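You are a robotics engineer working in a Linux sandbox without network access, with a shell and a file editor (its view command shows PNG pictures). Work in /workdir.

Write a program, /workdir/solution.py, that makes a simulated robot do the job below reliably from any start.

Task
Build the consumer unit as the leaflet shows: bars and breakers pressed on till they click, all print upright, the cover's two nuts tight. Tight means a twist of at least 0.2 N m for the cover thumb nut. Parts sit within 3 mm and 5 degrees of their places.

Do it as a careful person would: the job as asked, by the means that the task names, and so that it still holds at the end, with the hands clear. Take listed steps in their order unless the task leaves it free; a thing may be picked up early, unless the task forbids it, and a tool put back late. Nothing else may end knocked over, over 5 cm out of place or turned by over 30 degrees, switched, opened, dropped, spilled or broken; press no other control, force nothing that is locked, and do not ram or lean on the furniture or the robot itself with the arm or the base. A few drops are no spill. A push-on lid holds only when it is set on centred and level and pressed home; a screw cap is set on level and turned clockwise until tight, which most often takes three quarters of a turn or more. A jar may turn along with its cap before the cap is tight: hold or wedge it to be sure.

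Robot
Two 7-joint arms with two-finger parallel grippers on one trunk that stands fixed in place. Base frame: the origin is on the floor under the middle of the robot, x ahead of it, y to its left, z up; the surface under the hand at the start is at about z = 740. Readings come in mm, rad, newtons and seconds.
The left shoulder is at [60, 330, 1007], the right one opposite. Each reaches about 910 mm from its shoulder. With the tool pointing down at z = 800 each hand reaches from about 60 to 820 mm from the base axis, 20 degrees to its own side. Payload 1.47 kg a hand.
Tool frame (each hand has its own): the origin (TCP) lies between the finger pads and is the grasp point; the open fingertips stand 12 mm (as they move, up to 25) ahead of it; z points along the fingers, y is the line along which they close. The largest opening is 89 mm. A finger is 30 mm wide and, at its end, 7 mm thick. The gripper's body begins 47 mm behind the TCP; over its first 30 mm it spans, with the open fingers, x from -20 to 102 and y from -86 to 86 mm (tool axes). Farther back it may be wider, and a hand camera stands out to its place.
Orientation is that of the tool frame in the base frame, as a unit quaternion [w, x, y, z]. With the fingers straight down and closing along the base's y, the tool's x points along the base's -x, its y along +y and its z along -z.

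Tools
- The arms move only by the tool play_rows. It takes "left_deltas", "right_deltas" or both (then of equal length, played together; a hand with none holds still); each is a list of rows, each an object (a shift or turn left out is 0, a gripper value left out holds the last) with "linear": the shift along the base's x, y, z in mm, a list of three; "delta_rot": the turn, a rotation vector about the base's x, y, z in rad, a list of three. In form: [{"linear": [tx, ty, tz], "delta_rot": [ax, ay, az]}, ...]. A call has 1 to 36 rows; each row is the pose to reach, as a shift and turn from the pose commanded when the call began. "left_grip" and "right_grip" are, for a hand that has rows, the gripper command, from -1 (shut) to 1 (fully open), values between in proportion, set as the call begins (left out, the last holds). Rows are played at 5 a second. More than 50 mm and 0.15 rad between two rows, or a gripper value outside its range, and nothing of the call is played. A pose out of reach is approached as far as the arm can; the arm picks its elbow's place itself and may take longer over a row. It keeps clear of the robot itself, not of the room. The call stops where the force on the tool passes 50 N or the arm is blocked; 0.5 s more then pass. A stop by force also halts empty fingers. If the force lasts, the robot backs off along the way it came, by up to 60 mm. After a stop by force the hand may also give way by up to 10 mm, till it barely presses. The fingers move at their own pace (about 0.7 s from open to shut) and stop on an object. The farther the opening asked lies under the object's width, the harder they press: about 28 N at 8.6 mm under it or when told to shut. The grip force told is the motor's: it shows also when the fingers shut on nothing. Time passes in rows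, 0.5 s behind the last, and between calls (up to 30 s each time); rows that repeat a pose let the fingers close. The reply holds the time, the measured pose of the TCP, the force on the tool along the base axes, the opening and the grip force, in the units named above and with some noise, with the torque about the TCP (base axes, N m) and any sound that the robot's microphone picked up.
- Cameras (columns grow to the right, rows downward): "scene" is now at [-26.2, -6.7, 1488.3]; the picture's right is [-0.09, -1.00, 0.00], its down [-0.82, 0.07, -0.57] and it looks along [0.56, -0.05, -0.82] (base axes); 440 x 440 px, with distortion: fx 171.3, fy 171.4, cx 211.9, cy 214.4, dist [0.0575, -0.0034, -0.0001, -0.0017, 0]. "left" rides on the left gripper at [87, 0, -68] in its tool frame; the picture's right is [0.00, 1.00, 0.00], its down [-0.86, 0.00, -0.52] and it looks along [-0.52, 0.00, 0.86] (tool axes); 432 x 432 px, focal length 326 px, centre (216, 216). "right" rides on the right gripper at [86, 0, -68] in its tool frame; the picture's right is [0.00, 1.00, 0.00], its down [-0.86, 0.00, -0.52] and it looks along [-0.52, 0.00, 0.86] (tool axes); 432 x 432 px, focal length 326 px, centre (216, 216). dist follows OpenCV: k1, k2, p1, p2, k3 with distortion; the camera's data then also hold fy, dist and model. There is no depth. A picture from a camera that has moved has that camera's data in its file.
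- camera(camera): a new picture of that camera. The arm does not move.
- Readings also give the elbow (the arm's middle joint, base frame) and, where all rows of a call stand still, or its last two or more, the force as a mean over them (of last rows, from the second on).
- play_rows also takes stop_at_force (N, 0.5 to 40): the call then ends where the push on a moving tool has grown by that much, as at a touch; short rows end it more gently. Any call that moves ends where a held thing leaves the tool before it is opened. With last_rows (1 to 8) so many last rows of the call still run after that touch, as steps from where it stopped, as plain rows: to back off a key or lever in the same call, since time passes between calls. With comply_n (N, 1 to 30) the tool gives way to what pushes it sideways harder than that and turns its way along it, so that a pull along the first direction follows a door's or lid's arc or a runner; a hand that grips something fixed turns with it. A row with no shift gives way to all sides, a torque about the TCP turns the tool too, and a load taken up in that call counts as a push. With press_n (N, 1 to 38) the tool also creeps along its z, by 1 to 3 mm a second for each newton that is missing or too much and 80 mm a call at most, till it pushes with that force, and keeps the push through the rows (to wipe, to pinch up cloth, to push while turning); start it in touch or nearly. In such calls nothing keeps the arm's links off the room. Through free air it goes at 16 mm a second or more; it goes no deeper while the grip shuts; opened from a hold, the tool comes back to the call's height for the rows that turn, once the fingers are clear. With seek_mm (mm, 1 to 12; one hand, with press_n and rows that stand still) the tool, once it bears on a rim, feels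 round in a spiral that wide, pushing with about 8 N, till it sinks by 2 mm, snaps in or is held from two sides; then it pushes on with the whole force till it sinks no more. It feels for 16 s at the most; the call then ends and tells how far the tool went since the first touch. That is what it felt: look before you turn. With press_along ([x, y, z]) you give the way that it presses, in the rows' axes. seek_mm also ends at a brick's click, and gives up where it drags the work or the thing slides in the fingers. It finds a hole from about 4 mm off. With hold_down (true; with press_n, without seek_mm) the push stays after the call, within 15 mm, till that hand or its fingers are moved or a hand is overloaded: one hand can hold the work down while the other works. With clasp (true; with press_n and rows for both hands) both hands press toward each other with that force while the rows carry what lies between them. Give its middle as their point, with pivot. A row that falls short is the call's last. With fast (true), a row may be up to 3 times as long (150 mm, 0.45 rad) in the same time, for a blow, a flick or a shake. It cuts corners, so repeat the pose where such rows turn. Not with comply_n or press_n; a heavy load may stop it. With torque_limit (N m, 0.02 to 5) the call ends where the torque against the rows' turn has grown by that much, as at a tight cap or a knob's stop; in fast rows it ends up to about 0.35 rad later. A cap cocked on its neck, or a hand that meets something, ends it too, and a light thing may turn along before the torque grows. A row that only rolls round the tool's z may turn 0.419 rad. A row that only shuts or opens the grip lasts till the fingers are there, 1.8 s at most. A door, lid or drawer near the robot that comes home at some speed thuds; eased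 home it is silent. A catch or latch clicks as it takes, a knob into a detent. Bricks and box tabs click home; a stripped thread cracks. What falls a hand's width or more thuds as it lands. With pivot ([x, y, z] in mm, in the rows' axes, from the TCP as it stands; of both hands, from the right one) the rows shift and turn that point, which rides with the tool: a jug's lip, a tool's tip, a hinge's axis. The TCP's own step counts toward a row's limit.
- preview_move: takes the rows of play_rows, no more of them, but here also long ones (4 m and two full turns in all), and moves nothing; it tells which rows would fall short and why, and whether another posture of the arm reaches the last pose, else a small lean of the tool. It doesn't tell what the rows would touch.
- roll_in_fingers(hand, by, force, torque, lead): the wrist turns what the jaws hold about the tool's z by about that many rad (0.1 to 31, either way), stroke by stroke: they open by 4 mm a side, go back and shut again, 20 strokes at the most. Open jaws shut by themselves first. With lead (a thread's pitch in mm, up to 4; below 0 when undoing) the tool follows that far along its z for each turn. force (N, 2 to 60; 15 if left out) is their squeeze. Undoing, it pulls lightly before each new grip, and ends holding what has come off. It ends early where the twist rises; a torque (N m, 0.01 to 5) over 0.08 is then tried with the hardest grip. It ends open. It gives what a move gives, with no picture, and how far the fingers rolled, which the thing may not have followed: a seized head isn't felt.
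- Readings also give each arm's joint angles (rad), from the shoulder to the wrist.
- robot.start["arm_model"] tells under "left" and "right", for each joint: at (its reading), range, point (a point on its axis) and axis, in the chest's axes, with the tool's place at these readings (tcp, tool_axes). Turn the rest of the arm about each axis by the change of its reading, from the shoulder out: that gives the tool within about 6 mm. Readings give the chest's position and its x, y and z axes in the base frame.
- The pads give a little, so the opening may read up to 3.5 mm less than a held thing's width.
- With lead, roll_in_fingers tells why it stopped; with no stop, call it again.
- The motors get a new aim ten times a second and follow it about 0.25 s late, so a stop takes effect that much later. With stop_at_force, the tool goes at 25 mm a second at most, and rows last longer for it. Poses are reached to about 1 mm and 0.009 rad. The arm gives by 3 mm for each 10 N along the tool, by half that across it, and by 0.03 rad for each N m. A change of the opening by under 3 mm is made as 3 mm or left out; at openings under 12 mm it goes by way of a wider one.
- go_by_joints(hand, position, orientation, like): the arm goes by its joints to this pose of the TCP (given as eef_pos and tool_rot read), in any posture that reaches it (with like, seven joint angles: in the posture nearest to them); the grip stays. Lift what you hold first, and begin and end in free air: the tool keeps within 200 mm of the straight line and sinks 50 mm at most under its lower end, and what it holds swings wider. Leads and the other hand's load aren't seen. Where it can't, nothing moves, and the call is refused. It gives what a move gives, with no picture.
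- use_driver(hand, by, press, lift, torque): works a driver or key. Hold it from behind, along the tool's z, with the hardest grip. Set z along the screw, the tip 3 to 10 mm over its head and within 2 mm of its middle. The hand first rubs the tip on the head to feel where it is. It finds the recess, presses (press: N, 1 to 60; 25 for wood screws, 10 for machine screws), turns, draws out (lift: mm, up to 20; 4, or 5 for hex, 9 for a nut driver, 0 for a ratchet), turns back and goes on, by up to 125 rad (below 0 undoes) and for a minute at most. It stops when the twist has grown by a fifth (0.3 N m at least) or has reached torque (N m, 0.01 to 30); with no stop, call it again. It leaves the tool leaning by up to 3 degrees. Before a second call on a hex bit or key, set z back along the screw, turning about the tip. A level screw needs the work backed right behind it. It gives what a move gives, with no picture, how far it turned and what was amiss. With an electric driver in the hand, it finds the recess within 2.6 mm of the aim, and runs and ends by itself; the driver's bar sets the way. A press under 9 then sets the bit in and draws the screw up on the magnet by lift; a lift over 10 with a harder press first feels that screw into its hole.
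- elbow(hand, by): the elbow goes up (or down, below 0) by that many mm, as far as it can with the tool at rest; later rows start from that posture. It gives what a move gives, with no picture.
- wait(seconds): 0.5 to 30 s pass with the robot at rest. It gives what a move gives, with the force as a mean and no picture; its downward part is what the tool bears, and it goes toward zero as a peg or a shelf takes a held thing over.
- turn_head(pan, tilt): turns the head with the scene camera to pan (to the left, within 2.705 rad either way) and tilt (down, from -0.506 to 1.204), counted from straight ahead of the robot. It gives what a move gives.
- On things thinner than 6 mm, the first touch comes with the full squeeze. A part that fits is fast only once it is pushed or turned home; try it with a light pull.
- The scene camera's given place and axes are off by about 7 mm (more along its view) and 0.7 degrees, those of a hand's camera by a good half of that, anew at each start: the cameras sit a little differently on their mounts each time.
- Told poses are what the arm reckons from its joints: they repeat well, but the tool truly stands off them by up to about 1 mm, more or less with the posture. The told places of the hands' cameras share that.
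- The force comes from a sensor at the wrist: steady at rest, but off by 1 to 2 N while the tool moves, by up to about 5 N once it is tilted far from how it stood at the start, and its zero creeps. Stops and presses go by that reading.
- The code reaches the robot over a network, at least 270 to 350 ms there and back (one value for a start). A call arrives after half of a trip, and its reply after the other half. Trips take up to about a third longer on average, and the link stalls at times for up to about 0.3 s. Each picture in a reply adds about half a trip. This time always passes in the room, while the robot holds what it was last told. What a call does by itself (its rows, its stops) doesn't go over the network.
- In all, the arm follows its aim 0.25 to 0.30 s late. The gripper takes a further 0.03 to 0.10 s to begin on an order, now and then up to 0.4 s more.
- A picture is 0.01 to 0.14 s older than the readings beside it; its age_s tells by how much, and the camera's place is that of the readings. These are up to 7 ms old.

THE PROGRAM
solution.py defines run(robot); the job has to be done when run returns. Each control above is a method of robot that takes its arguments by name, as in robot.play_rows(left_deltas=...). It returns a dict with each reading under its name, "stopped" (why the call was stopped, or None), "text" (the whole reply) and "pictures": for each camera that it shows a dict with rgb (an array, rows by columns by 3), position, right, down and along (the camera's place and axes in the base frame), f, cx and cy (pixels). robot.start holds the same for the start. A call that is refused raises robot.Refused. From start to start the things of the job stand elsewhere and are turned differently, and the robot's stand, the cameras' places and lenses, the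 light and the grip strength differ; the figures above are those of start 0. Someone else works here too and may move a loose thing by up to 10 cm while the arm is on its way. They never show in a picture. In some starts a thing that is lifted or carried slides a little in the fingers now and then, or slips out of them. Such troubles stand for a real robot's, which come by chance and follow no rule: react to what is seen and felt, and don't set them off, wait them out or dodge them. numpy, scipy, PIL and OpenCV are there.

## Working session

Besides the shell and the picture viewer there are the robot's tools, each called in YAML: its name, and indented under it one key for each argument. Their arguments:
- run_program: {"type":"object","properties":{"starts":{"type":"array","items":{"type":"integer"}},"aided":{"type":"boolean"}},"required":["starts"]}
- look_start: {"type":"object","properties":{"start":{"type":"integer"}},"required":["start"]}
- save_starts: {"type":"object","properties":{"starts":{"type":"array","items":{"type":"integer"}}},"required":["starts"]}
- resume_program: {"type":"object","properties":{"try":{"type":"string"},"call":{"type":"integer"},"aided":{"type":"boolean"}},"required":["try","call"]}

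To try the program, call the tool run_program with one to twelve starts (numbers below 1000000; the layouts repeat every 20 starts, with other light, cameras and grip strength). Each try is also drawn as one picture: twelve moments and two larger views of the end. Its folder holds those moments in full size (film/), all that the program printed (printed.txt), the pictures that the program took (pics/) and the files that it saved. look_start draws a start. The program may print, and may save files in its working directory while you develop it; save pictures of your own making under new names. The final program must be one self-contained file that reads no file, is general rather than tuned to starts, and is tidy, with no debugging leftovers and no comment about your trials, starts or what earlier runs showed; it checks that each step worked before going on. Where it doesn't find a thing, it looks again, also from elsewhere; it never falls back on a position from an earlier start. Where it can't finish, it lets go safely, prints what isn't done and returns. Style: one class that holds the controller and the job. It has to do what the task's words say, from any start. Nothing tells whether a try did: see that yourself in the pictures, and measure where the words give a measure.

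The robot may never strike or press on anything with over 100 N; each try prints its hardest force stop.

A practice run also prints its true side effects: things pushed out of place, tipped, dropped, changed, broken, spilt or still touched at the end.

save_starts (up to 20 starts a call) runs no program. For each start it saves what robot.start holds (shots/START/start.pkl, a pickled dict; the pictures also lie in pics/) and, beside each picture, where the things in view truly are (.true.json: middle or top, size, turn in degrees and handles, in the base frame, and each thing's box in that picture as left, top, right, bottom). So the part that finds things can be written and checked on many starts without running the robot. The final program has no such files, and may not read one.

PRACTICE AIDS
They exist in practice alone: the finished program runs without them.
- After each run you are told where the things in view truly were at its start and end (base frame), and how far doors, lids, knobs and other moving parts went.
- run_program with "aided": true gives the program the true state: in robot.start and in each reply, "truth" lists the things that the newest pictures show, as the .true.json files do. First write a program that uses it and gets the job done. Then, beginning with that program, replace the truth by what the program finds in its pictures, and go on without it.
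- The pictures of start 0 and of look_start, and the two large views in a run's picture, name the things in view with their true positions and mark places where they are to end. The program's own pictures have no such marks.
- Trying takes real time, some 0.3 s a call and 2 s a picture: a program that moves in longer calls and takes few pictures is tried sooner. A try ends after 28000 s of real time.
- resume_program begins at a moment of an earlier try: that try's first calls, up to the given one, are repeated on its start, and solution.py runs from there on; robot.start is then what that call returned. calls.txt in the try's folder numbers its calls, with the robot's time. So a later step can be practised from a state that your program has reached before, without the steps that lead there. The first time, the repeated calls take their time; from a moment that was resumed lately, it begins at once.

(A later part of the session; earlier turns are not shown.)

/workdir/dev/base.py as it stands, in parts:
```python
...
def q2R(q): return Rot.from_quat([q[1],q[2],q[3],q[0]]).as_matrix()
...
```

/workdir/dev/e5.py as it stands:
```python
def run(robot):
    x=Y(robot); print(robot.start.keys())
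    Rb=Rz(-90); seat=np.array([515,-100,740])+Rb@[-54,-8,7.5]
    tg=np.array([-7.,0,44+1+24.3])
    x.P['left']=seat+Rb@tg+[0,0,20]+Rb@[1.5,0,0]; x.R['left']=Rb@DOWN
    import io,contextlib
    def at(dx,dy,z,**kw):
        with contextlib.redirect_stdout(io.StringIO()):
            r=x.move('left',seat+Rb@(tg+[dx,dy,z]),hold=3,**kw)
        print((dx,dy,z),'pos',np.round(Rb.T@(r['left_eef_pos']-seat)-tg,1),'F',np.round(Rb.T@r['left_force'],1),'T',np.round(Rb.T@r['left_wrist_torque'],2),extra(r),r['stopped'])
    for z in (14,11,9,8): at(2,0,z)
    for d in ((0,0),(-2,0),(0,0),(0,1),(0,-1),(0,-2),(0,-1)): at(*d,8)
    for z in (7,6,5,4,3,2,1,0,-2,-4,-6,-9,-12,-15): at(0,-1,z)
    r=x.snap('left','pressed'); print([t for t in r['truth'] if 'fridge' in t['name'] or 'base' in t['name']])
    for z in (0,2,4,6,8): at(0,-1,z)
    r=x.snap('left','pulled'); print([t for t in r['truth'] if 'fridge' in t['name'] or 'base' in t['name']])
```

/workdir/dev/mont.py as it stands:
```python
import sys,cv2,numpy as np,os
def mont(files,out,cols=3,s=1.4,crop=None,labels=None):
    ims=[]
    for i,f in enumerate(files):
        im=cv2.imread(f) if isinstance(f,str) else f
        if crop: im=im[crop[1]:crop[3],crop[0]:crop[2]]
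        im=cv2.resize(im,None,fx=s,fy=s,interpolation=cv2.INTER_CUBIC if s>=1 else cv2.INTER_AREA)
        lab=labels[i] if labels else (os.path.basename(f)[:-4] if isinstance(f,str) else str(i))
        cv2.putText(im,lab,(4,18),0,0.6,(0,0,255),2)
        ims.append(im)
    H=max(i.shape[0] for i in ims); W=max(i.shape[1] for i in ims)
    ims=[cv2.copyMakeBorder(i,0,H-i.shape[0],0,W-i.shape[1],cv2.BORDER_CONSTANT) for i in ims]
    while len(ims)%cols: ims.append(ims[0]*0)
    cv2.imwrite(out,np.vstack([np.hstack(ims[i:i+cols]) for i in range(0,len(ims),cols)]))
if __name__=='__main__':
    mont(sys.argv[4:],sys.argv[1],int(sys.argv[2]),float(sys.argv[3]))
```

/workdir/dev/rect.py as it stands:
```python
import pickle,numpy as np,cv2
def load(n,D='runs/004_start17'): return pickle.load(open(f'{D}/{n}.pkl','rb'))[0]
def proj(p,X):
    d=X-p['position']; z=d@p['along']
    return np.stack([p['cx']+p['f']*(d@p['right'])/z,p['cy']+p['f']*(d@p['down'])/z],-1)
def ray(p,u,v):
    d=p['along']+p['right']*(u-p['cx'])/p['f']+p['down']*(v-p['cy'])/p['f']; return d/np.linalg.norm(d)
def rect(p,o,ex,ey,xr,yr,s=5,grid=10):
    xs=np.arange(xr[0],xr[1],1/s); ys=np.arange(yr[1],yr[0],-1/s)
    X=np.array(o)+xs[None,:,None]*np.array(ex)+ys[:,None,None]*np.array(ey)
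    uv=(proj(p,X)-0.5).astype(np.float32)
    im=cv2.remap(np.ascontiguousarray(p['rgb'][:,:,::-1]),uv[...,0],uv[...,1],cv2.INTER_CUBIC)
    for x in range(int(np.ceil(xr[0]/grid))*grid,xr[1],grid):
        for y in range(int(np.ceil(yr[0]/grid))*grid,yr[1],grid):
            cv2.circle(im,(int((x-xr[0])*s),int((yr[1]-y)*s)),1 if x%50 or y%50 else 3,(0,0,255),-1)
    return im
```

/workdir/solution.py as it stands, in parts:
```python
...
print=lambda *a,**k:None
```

View /workdir/v/a.png

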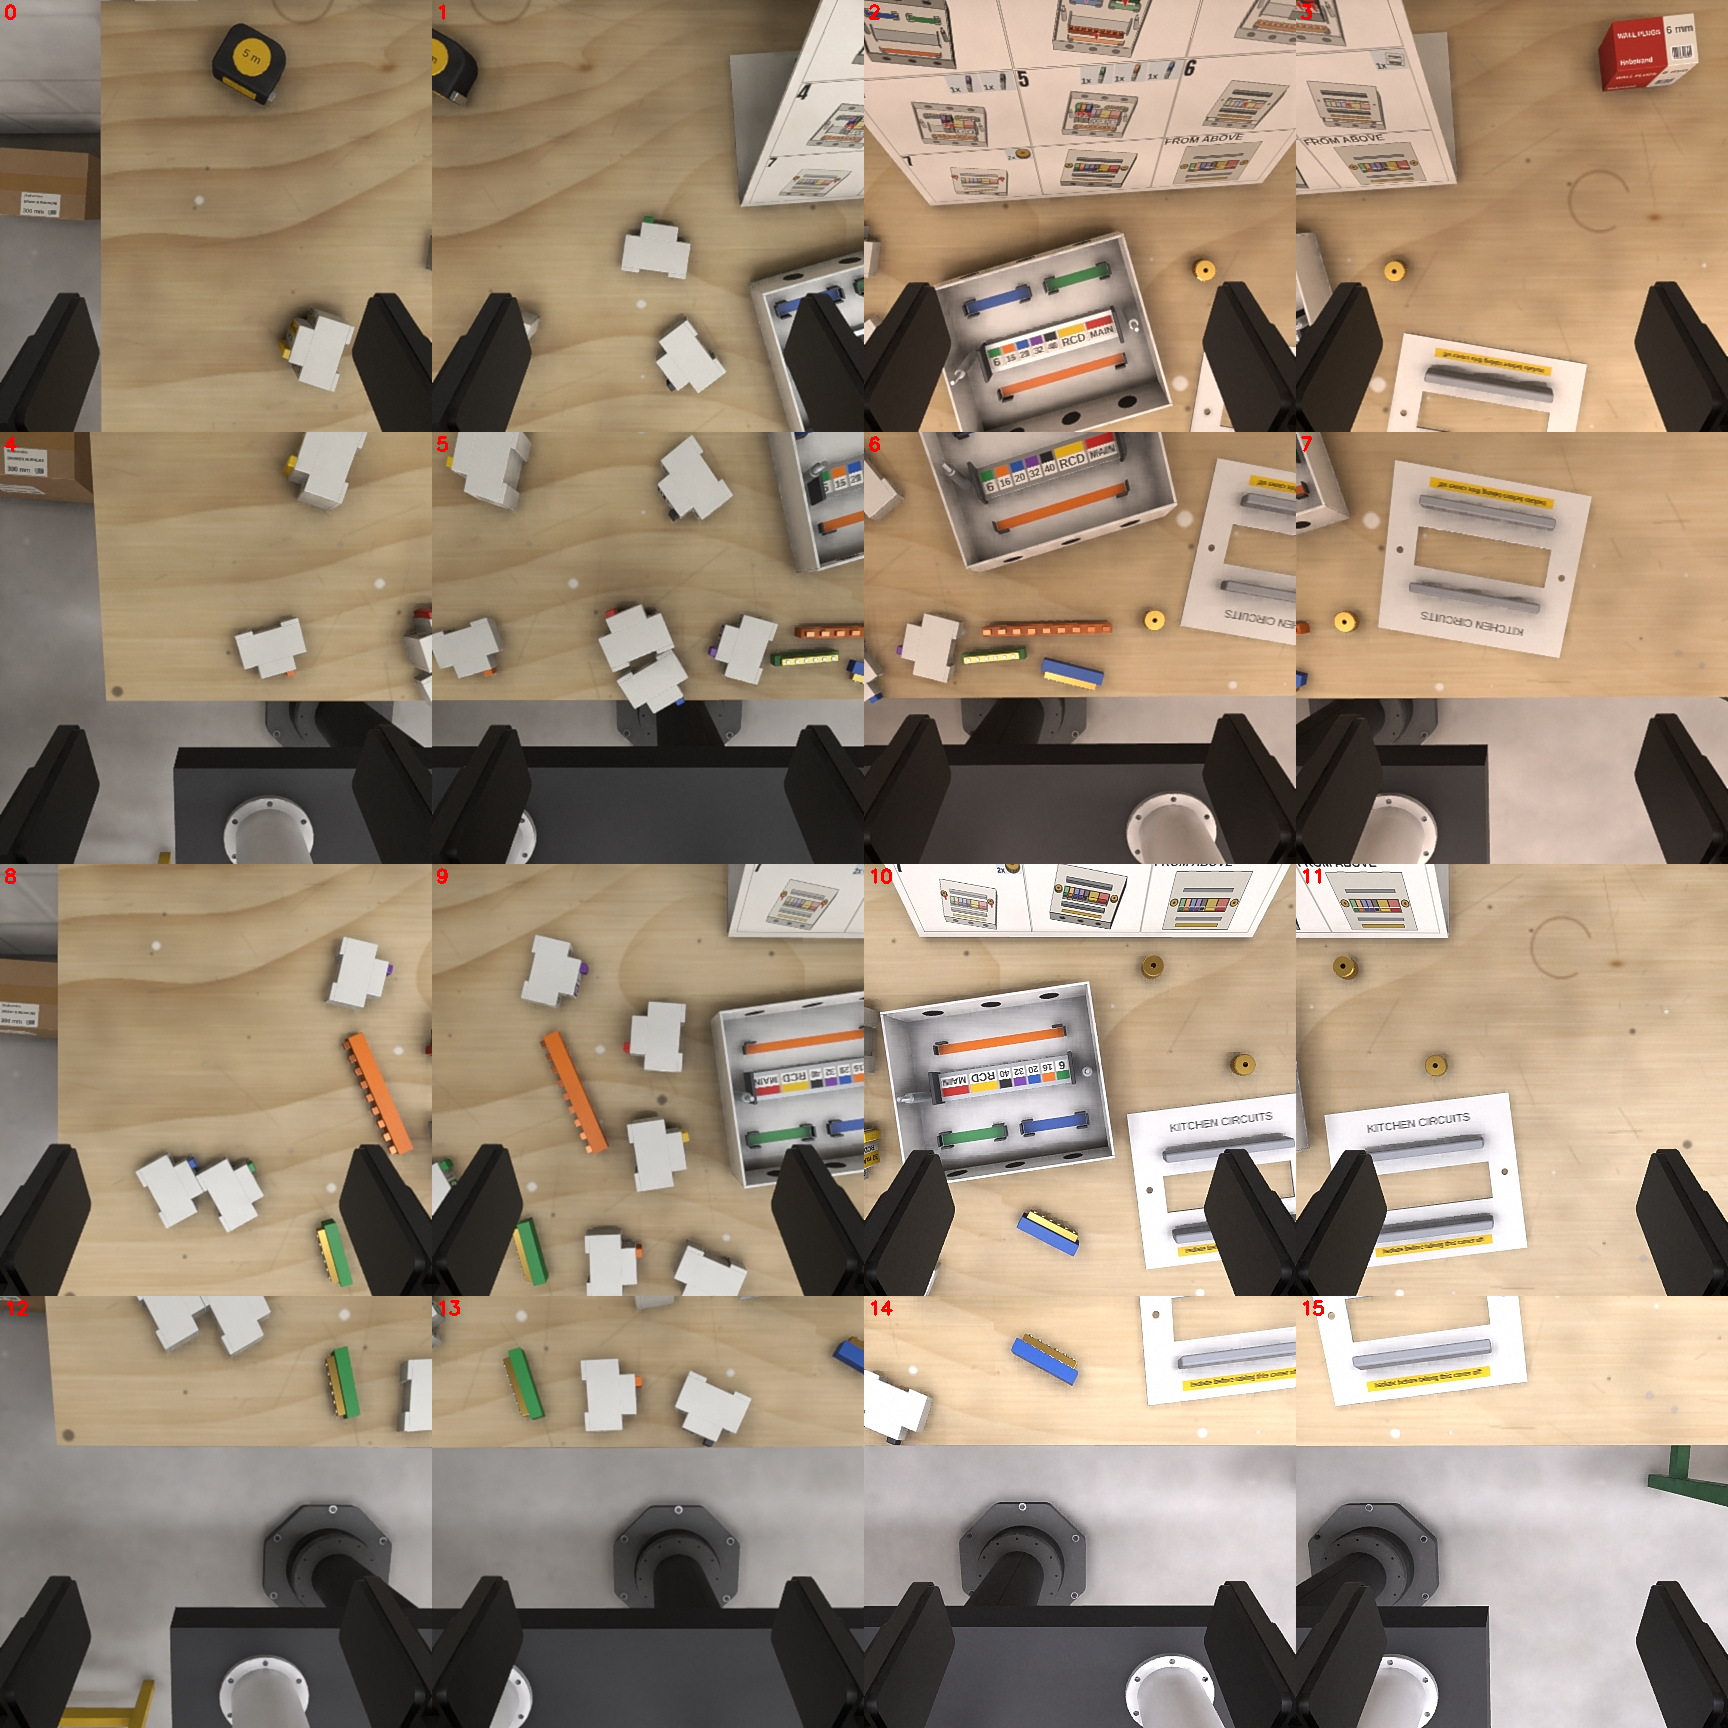

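View /workdir/v/b.png

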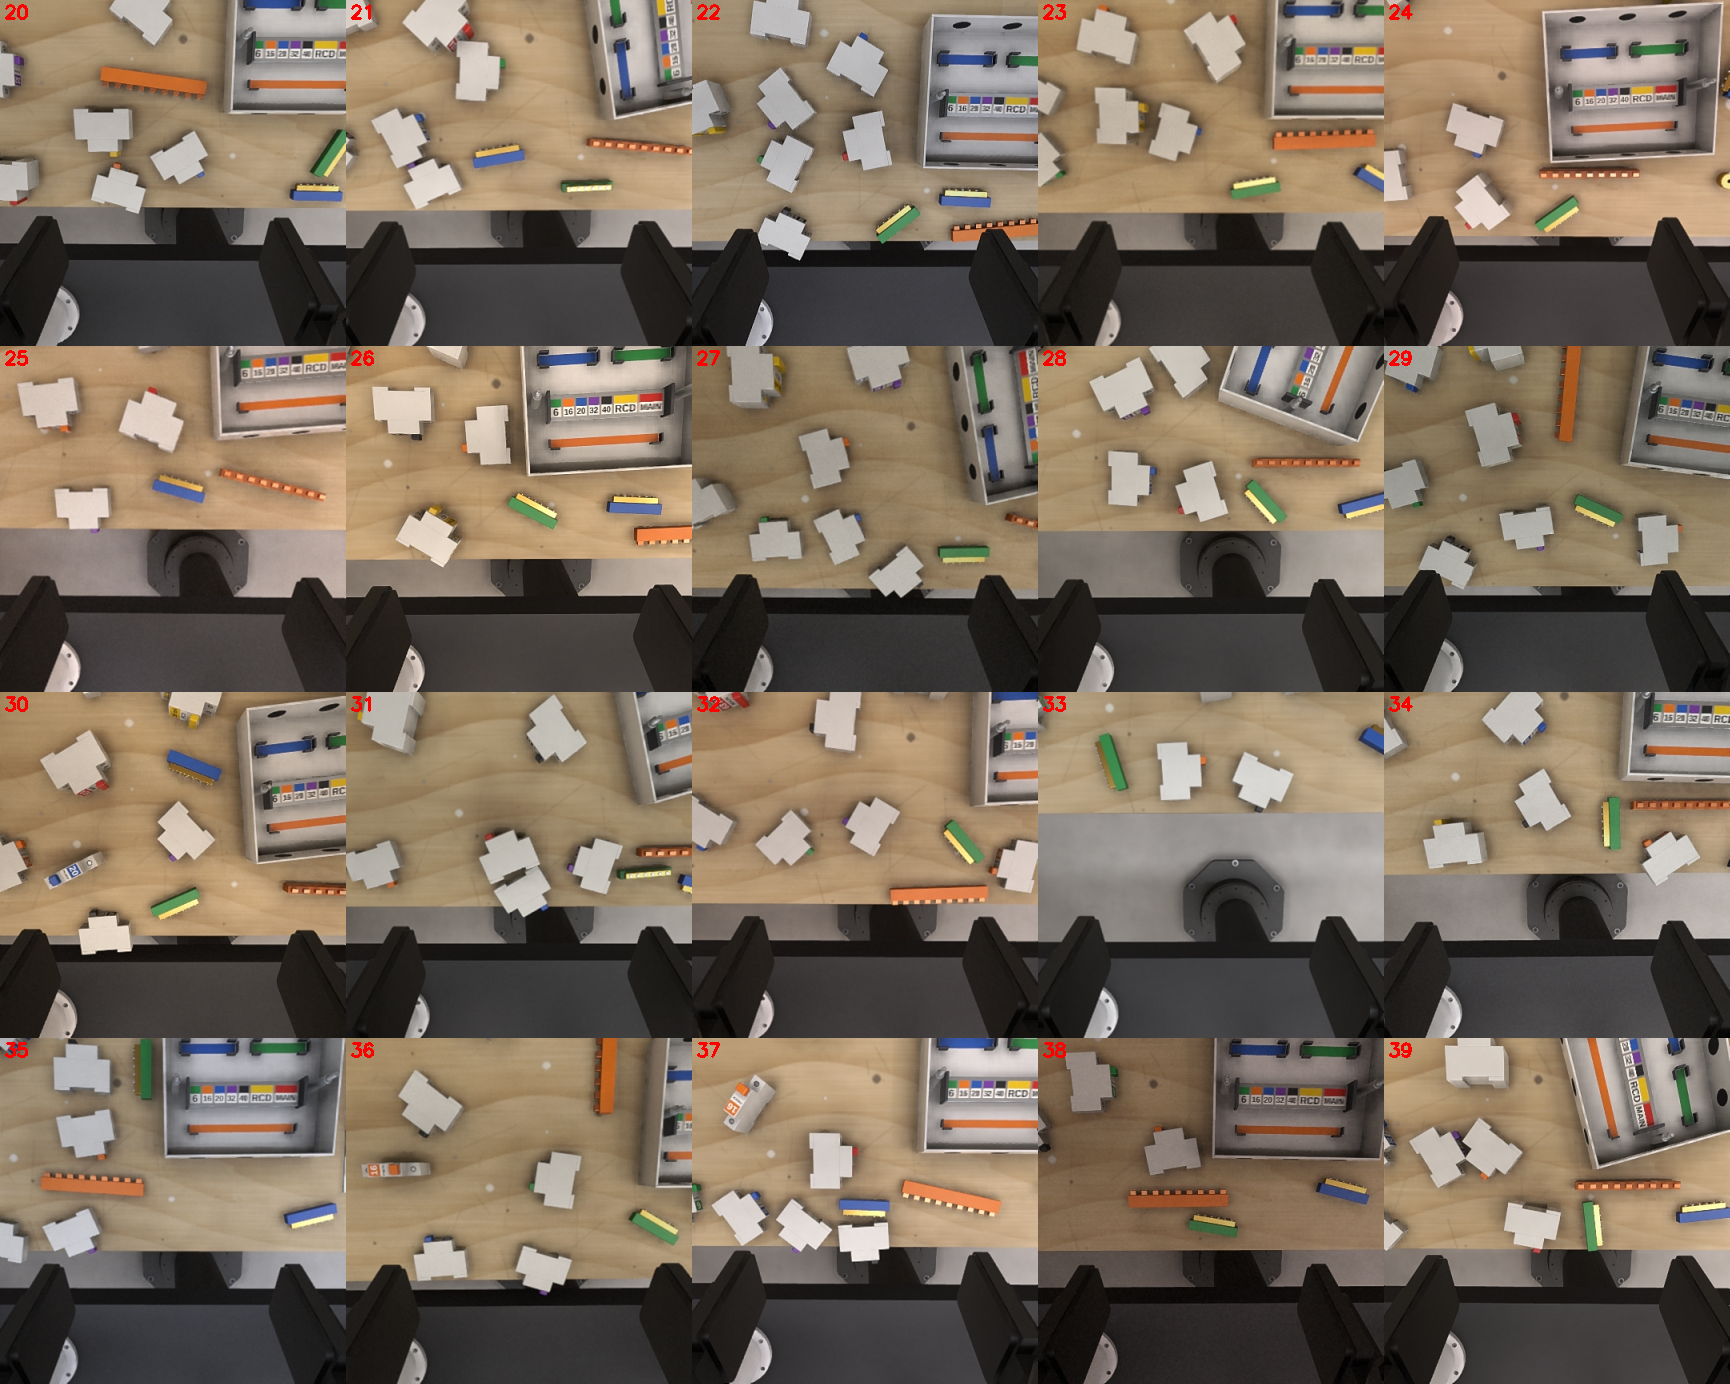

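```bash
cd /workdir; grep -n "gy\|gx" dev/e4.py dev/e5.py dev/e3.py | head; python3 - <<'E'
import pickle,sys,numpy as np,cv2
sys.path.insert(0,'dev')
from base import q2R
from rect import rect
from mont import mont
ims=[]
for n,ax in(('gy89',1),('gy45',1),('gy14',1),('gx89',0)):
    p,r=pickle.load(open(f'runs/006_start17/{n}.pkl','rb'))
    h=min(('left','right'),key=lambda h:-np.linalg.norm(np.array(r[h+'_eef_pos'])-p['position']))
    R=q2R(r[h+'_tool_rot']); o=np.array(r[h+'_eef_pos'])
    print(n,h,r[h+'_width'],np.round((p['position']-o)@R))
    p=dict(p); 
    if h=='left': p['position']=p['position']+10.3*p['along']-1.03*p['right']
    p['rgb']=(255*(p['rgb']/255)**.5).astype(np.uint8)
    ims.append(rect(p,o,R[:,ax],R[:,2],(-110,110),(-220,40),s=3))
mont(ims,'v/a.png',2,1)
E
```

```text
dev/e4.py:6:    for nm,yaw in (('gy',90),('gx',0)):
gy89 left 88.7 [301.  -2. -58.]
gy45 left 45.2 [301.  -2. -58.]
gy14 left 14.4 [301.  -2. -58.]
gx89 left 88.7 [  -0. -300.  -58.]
```

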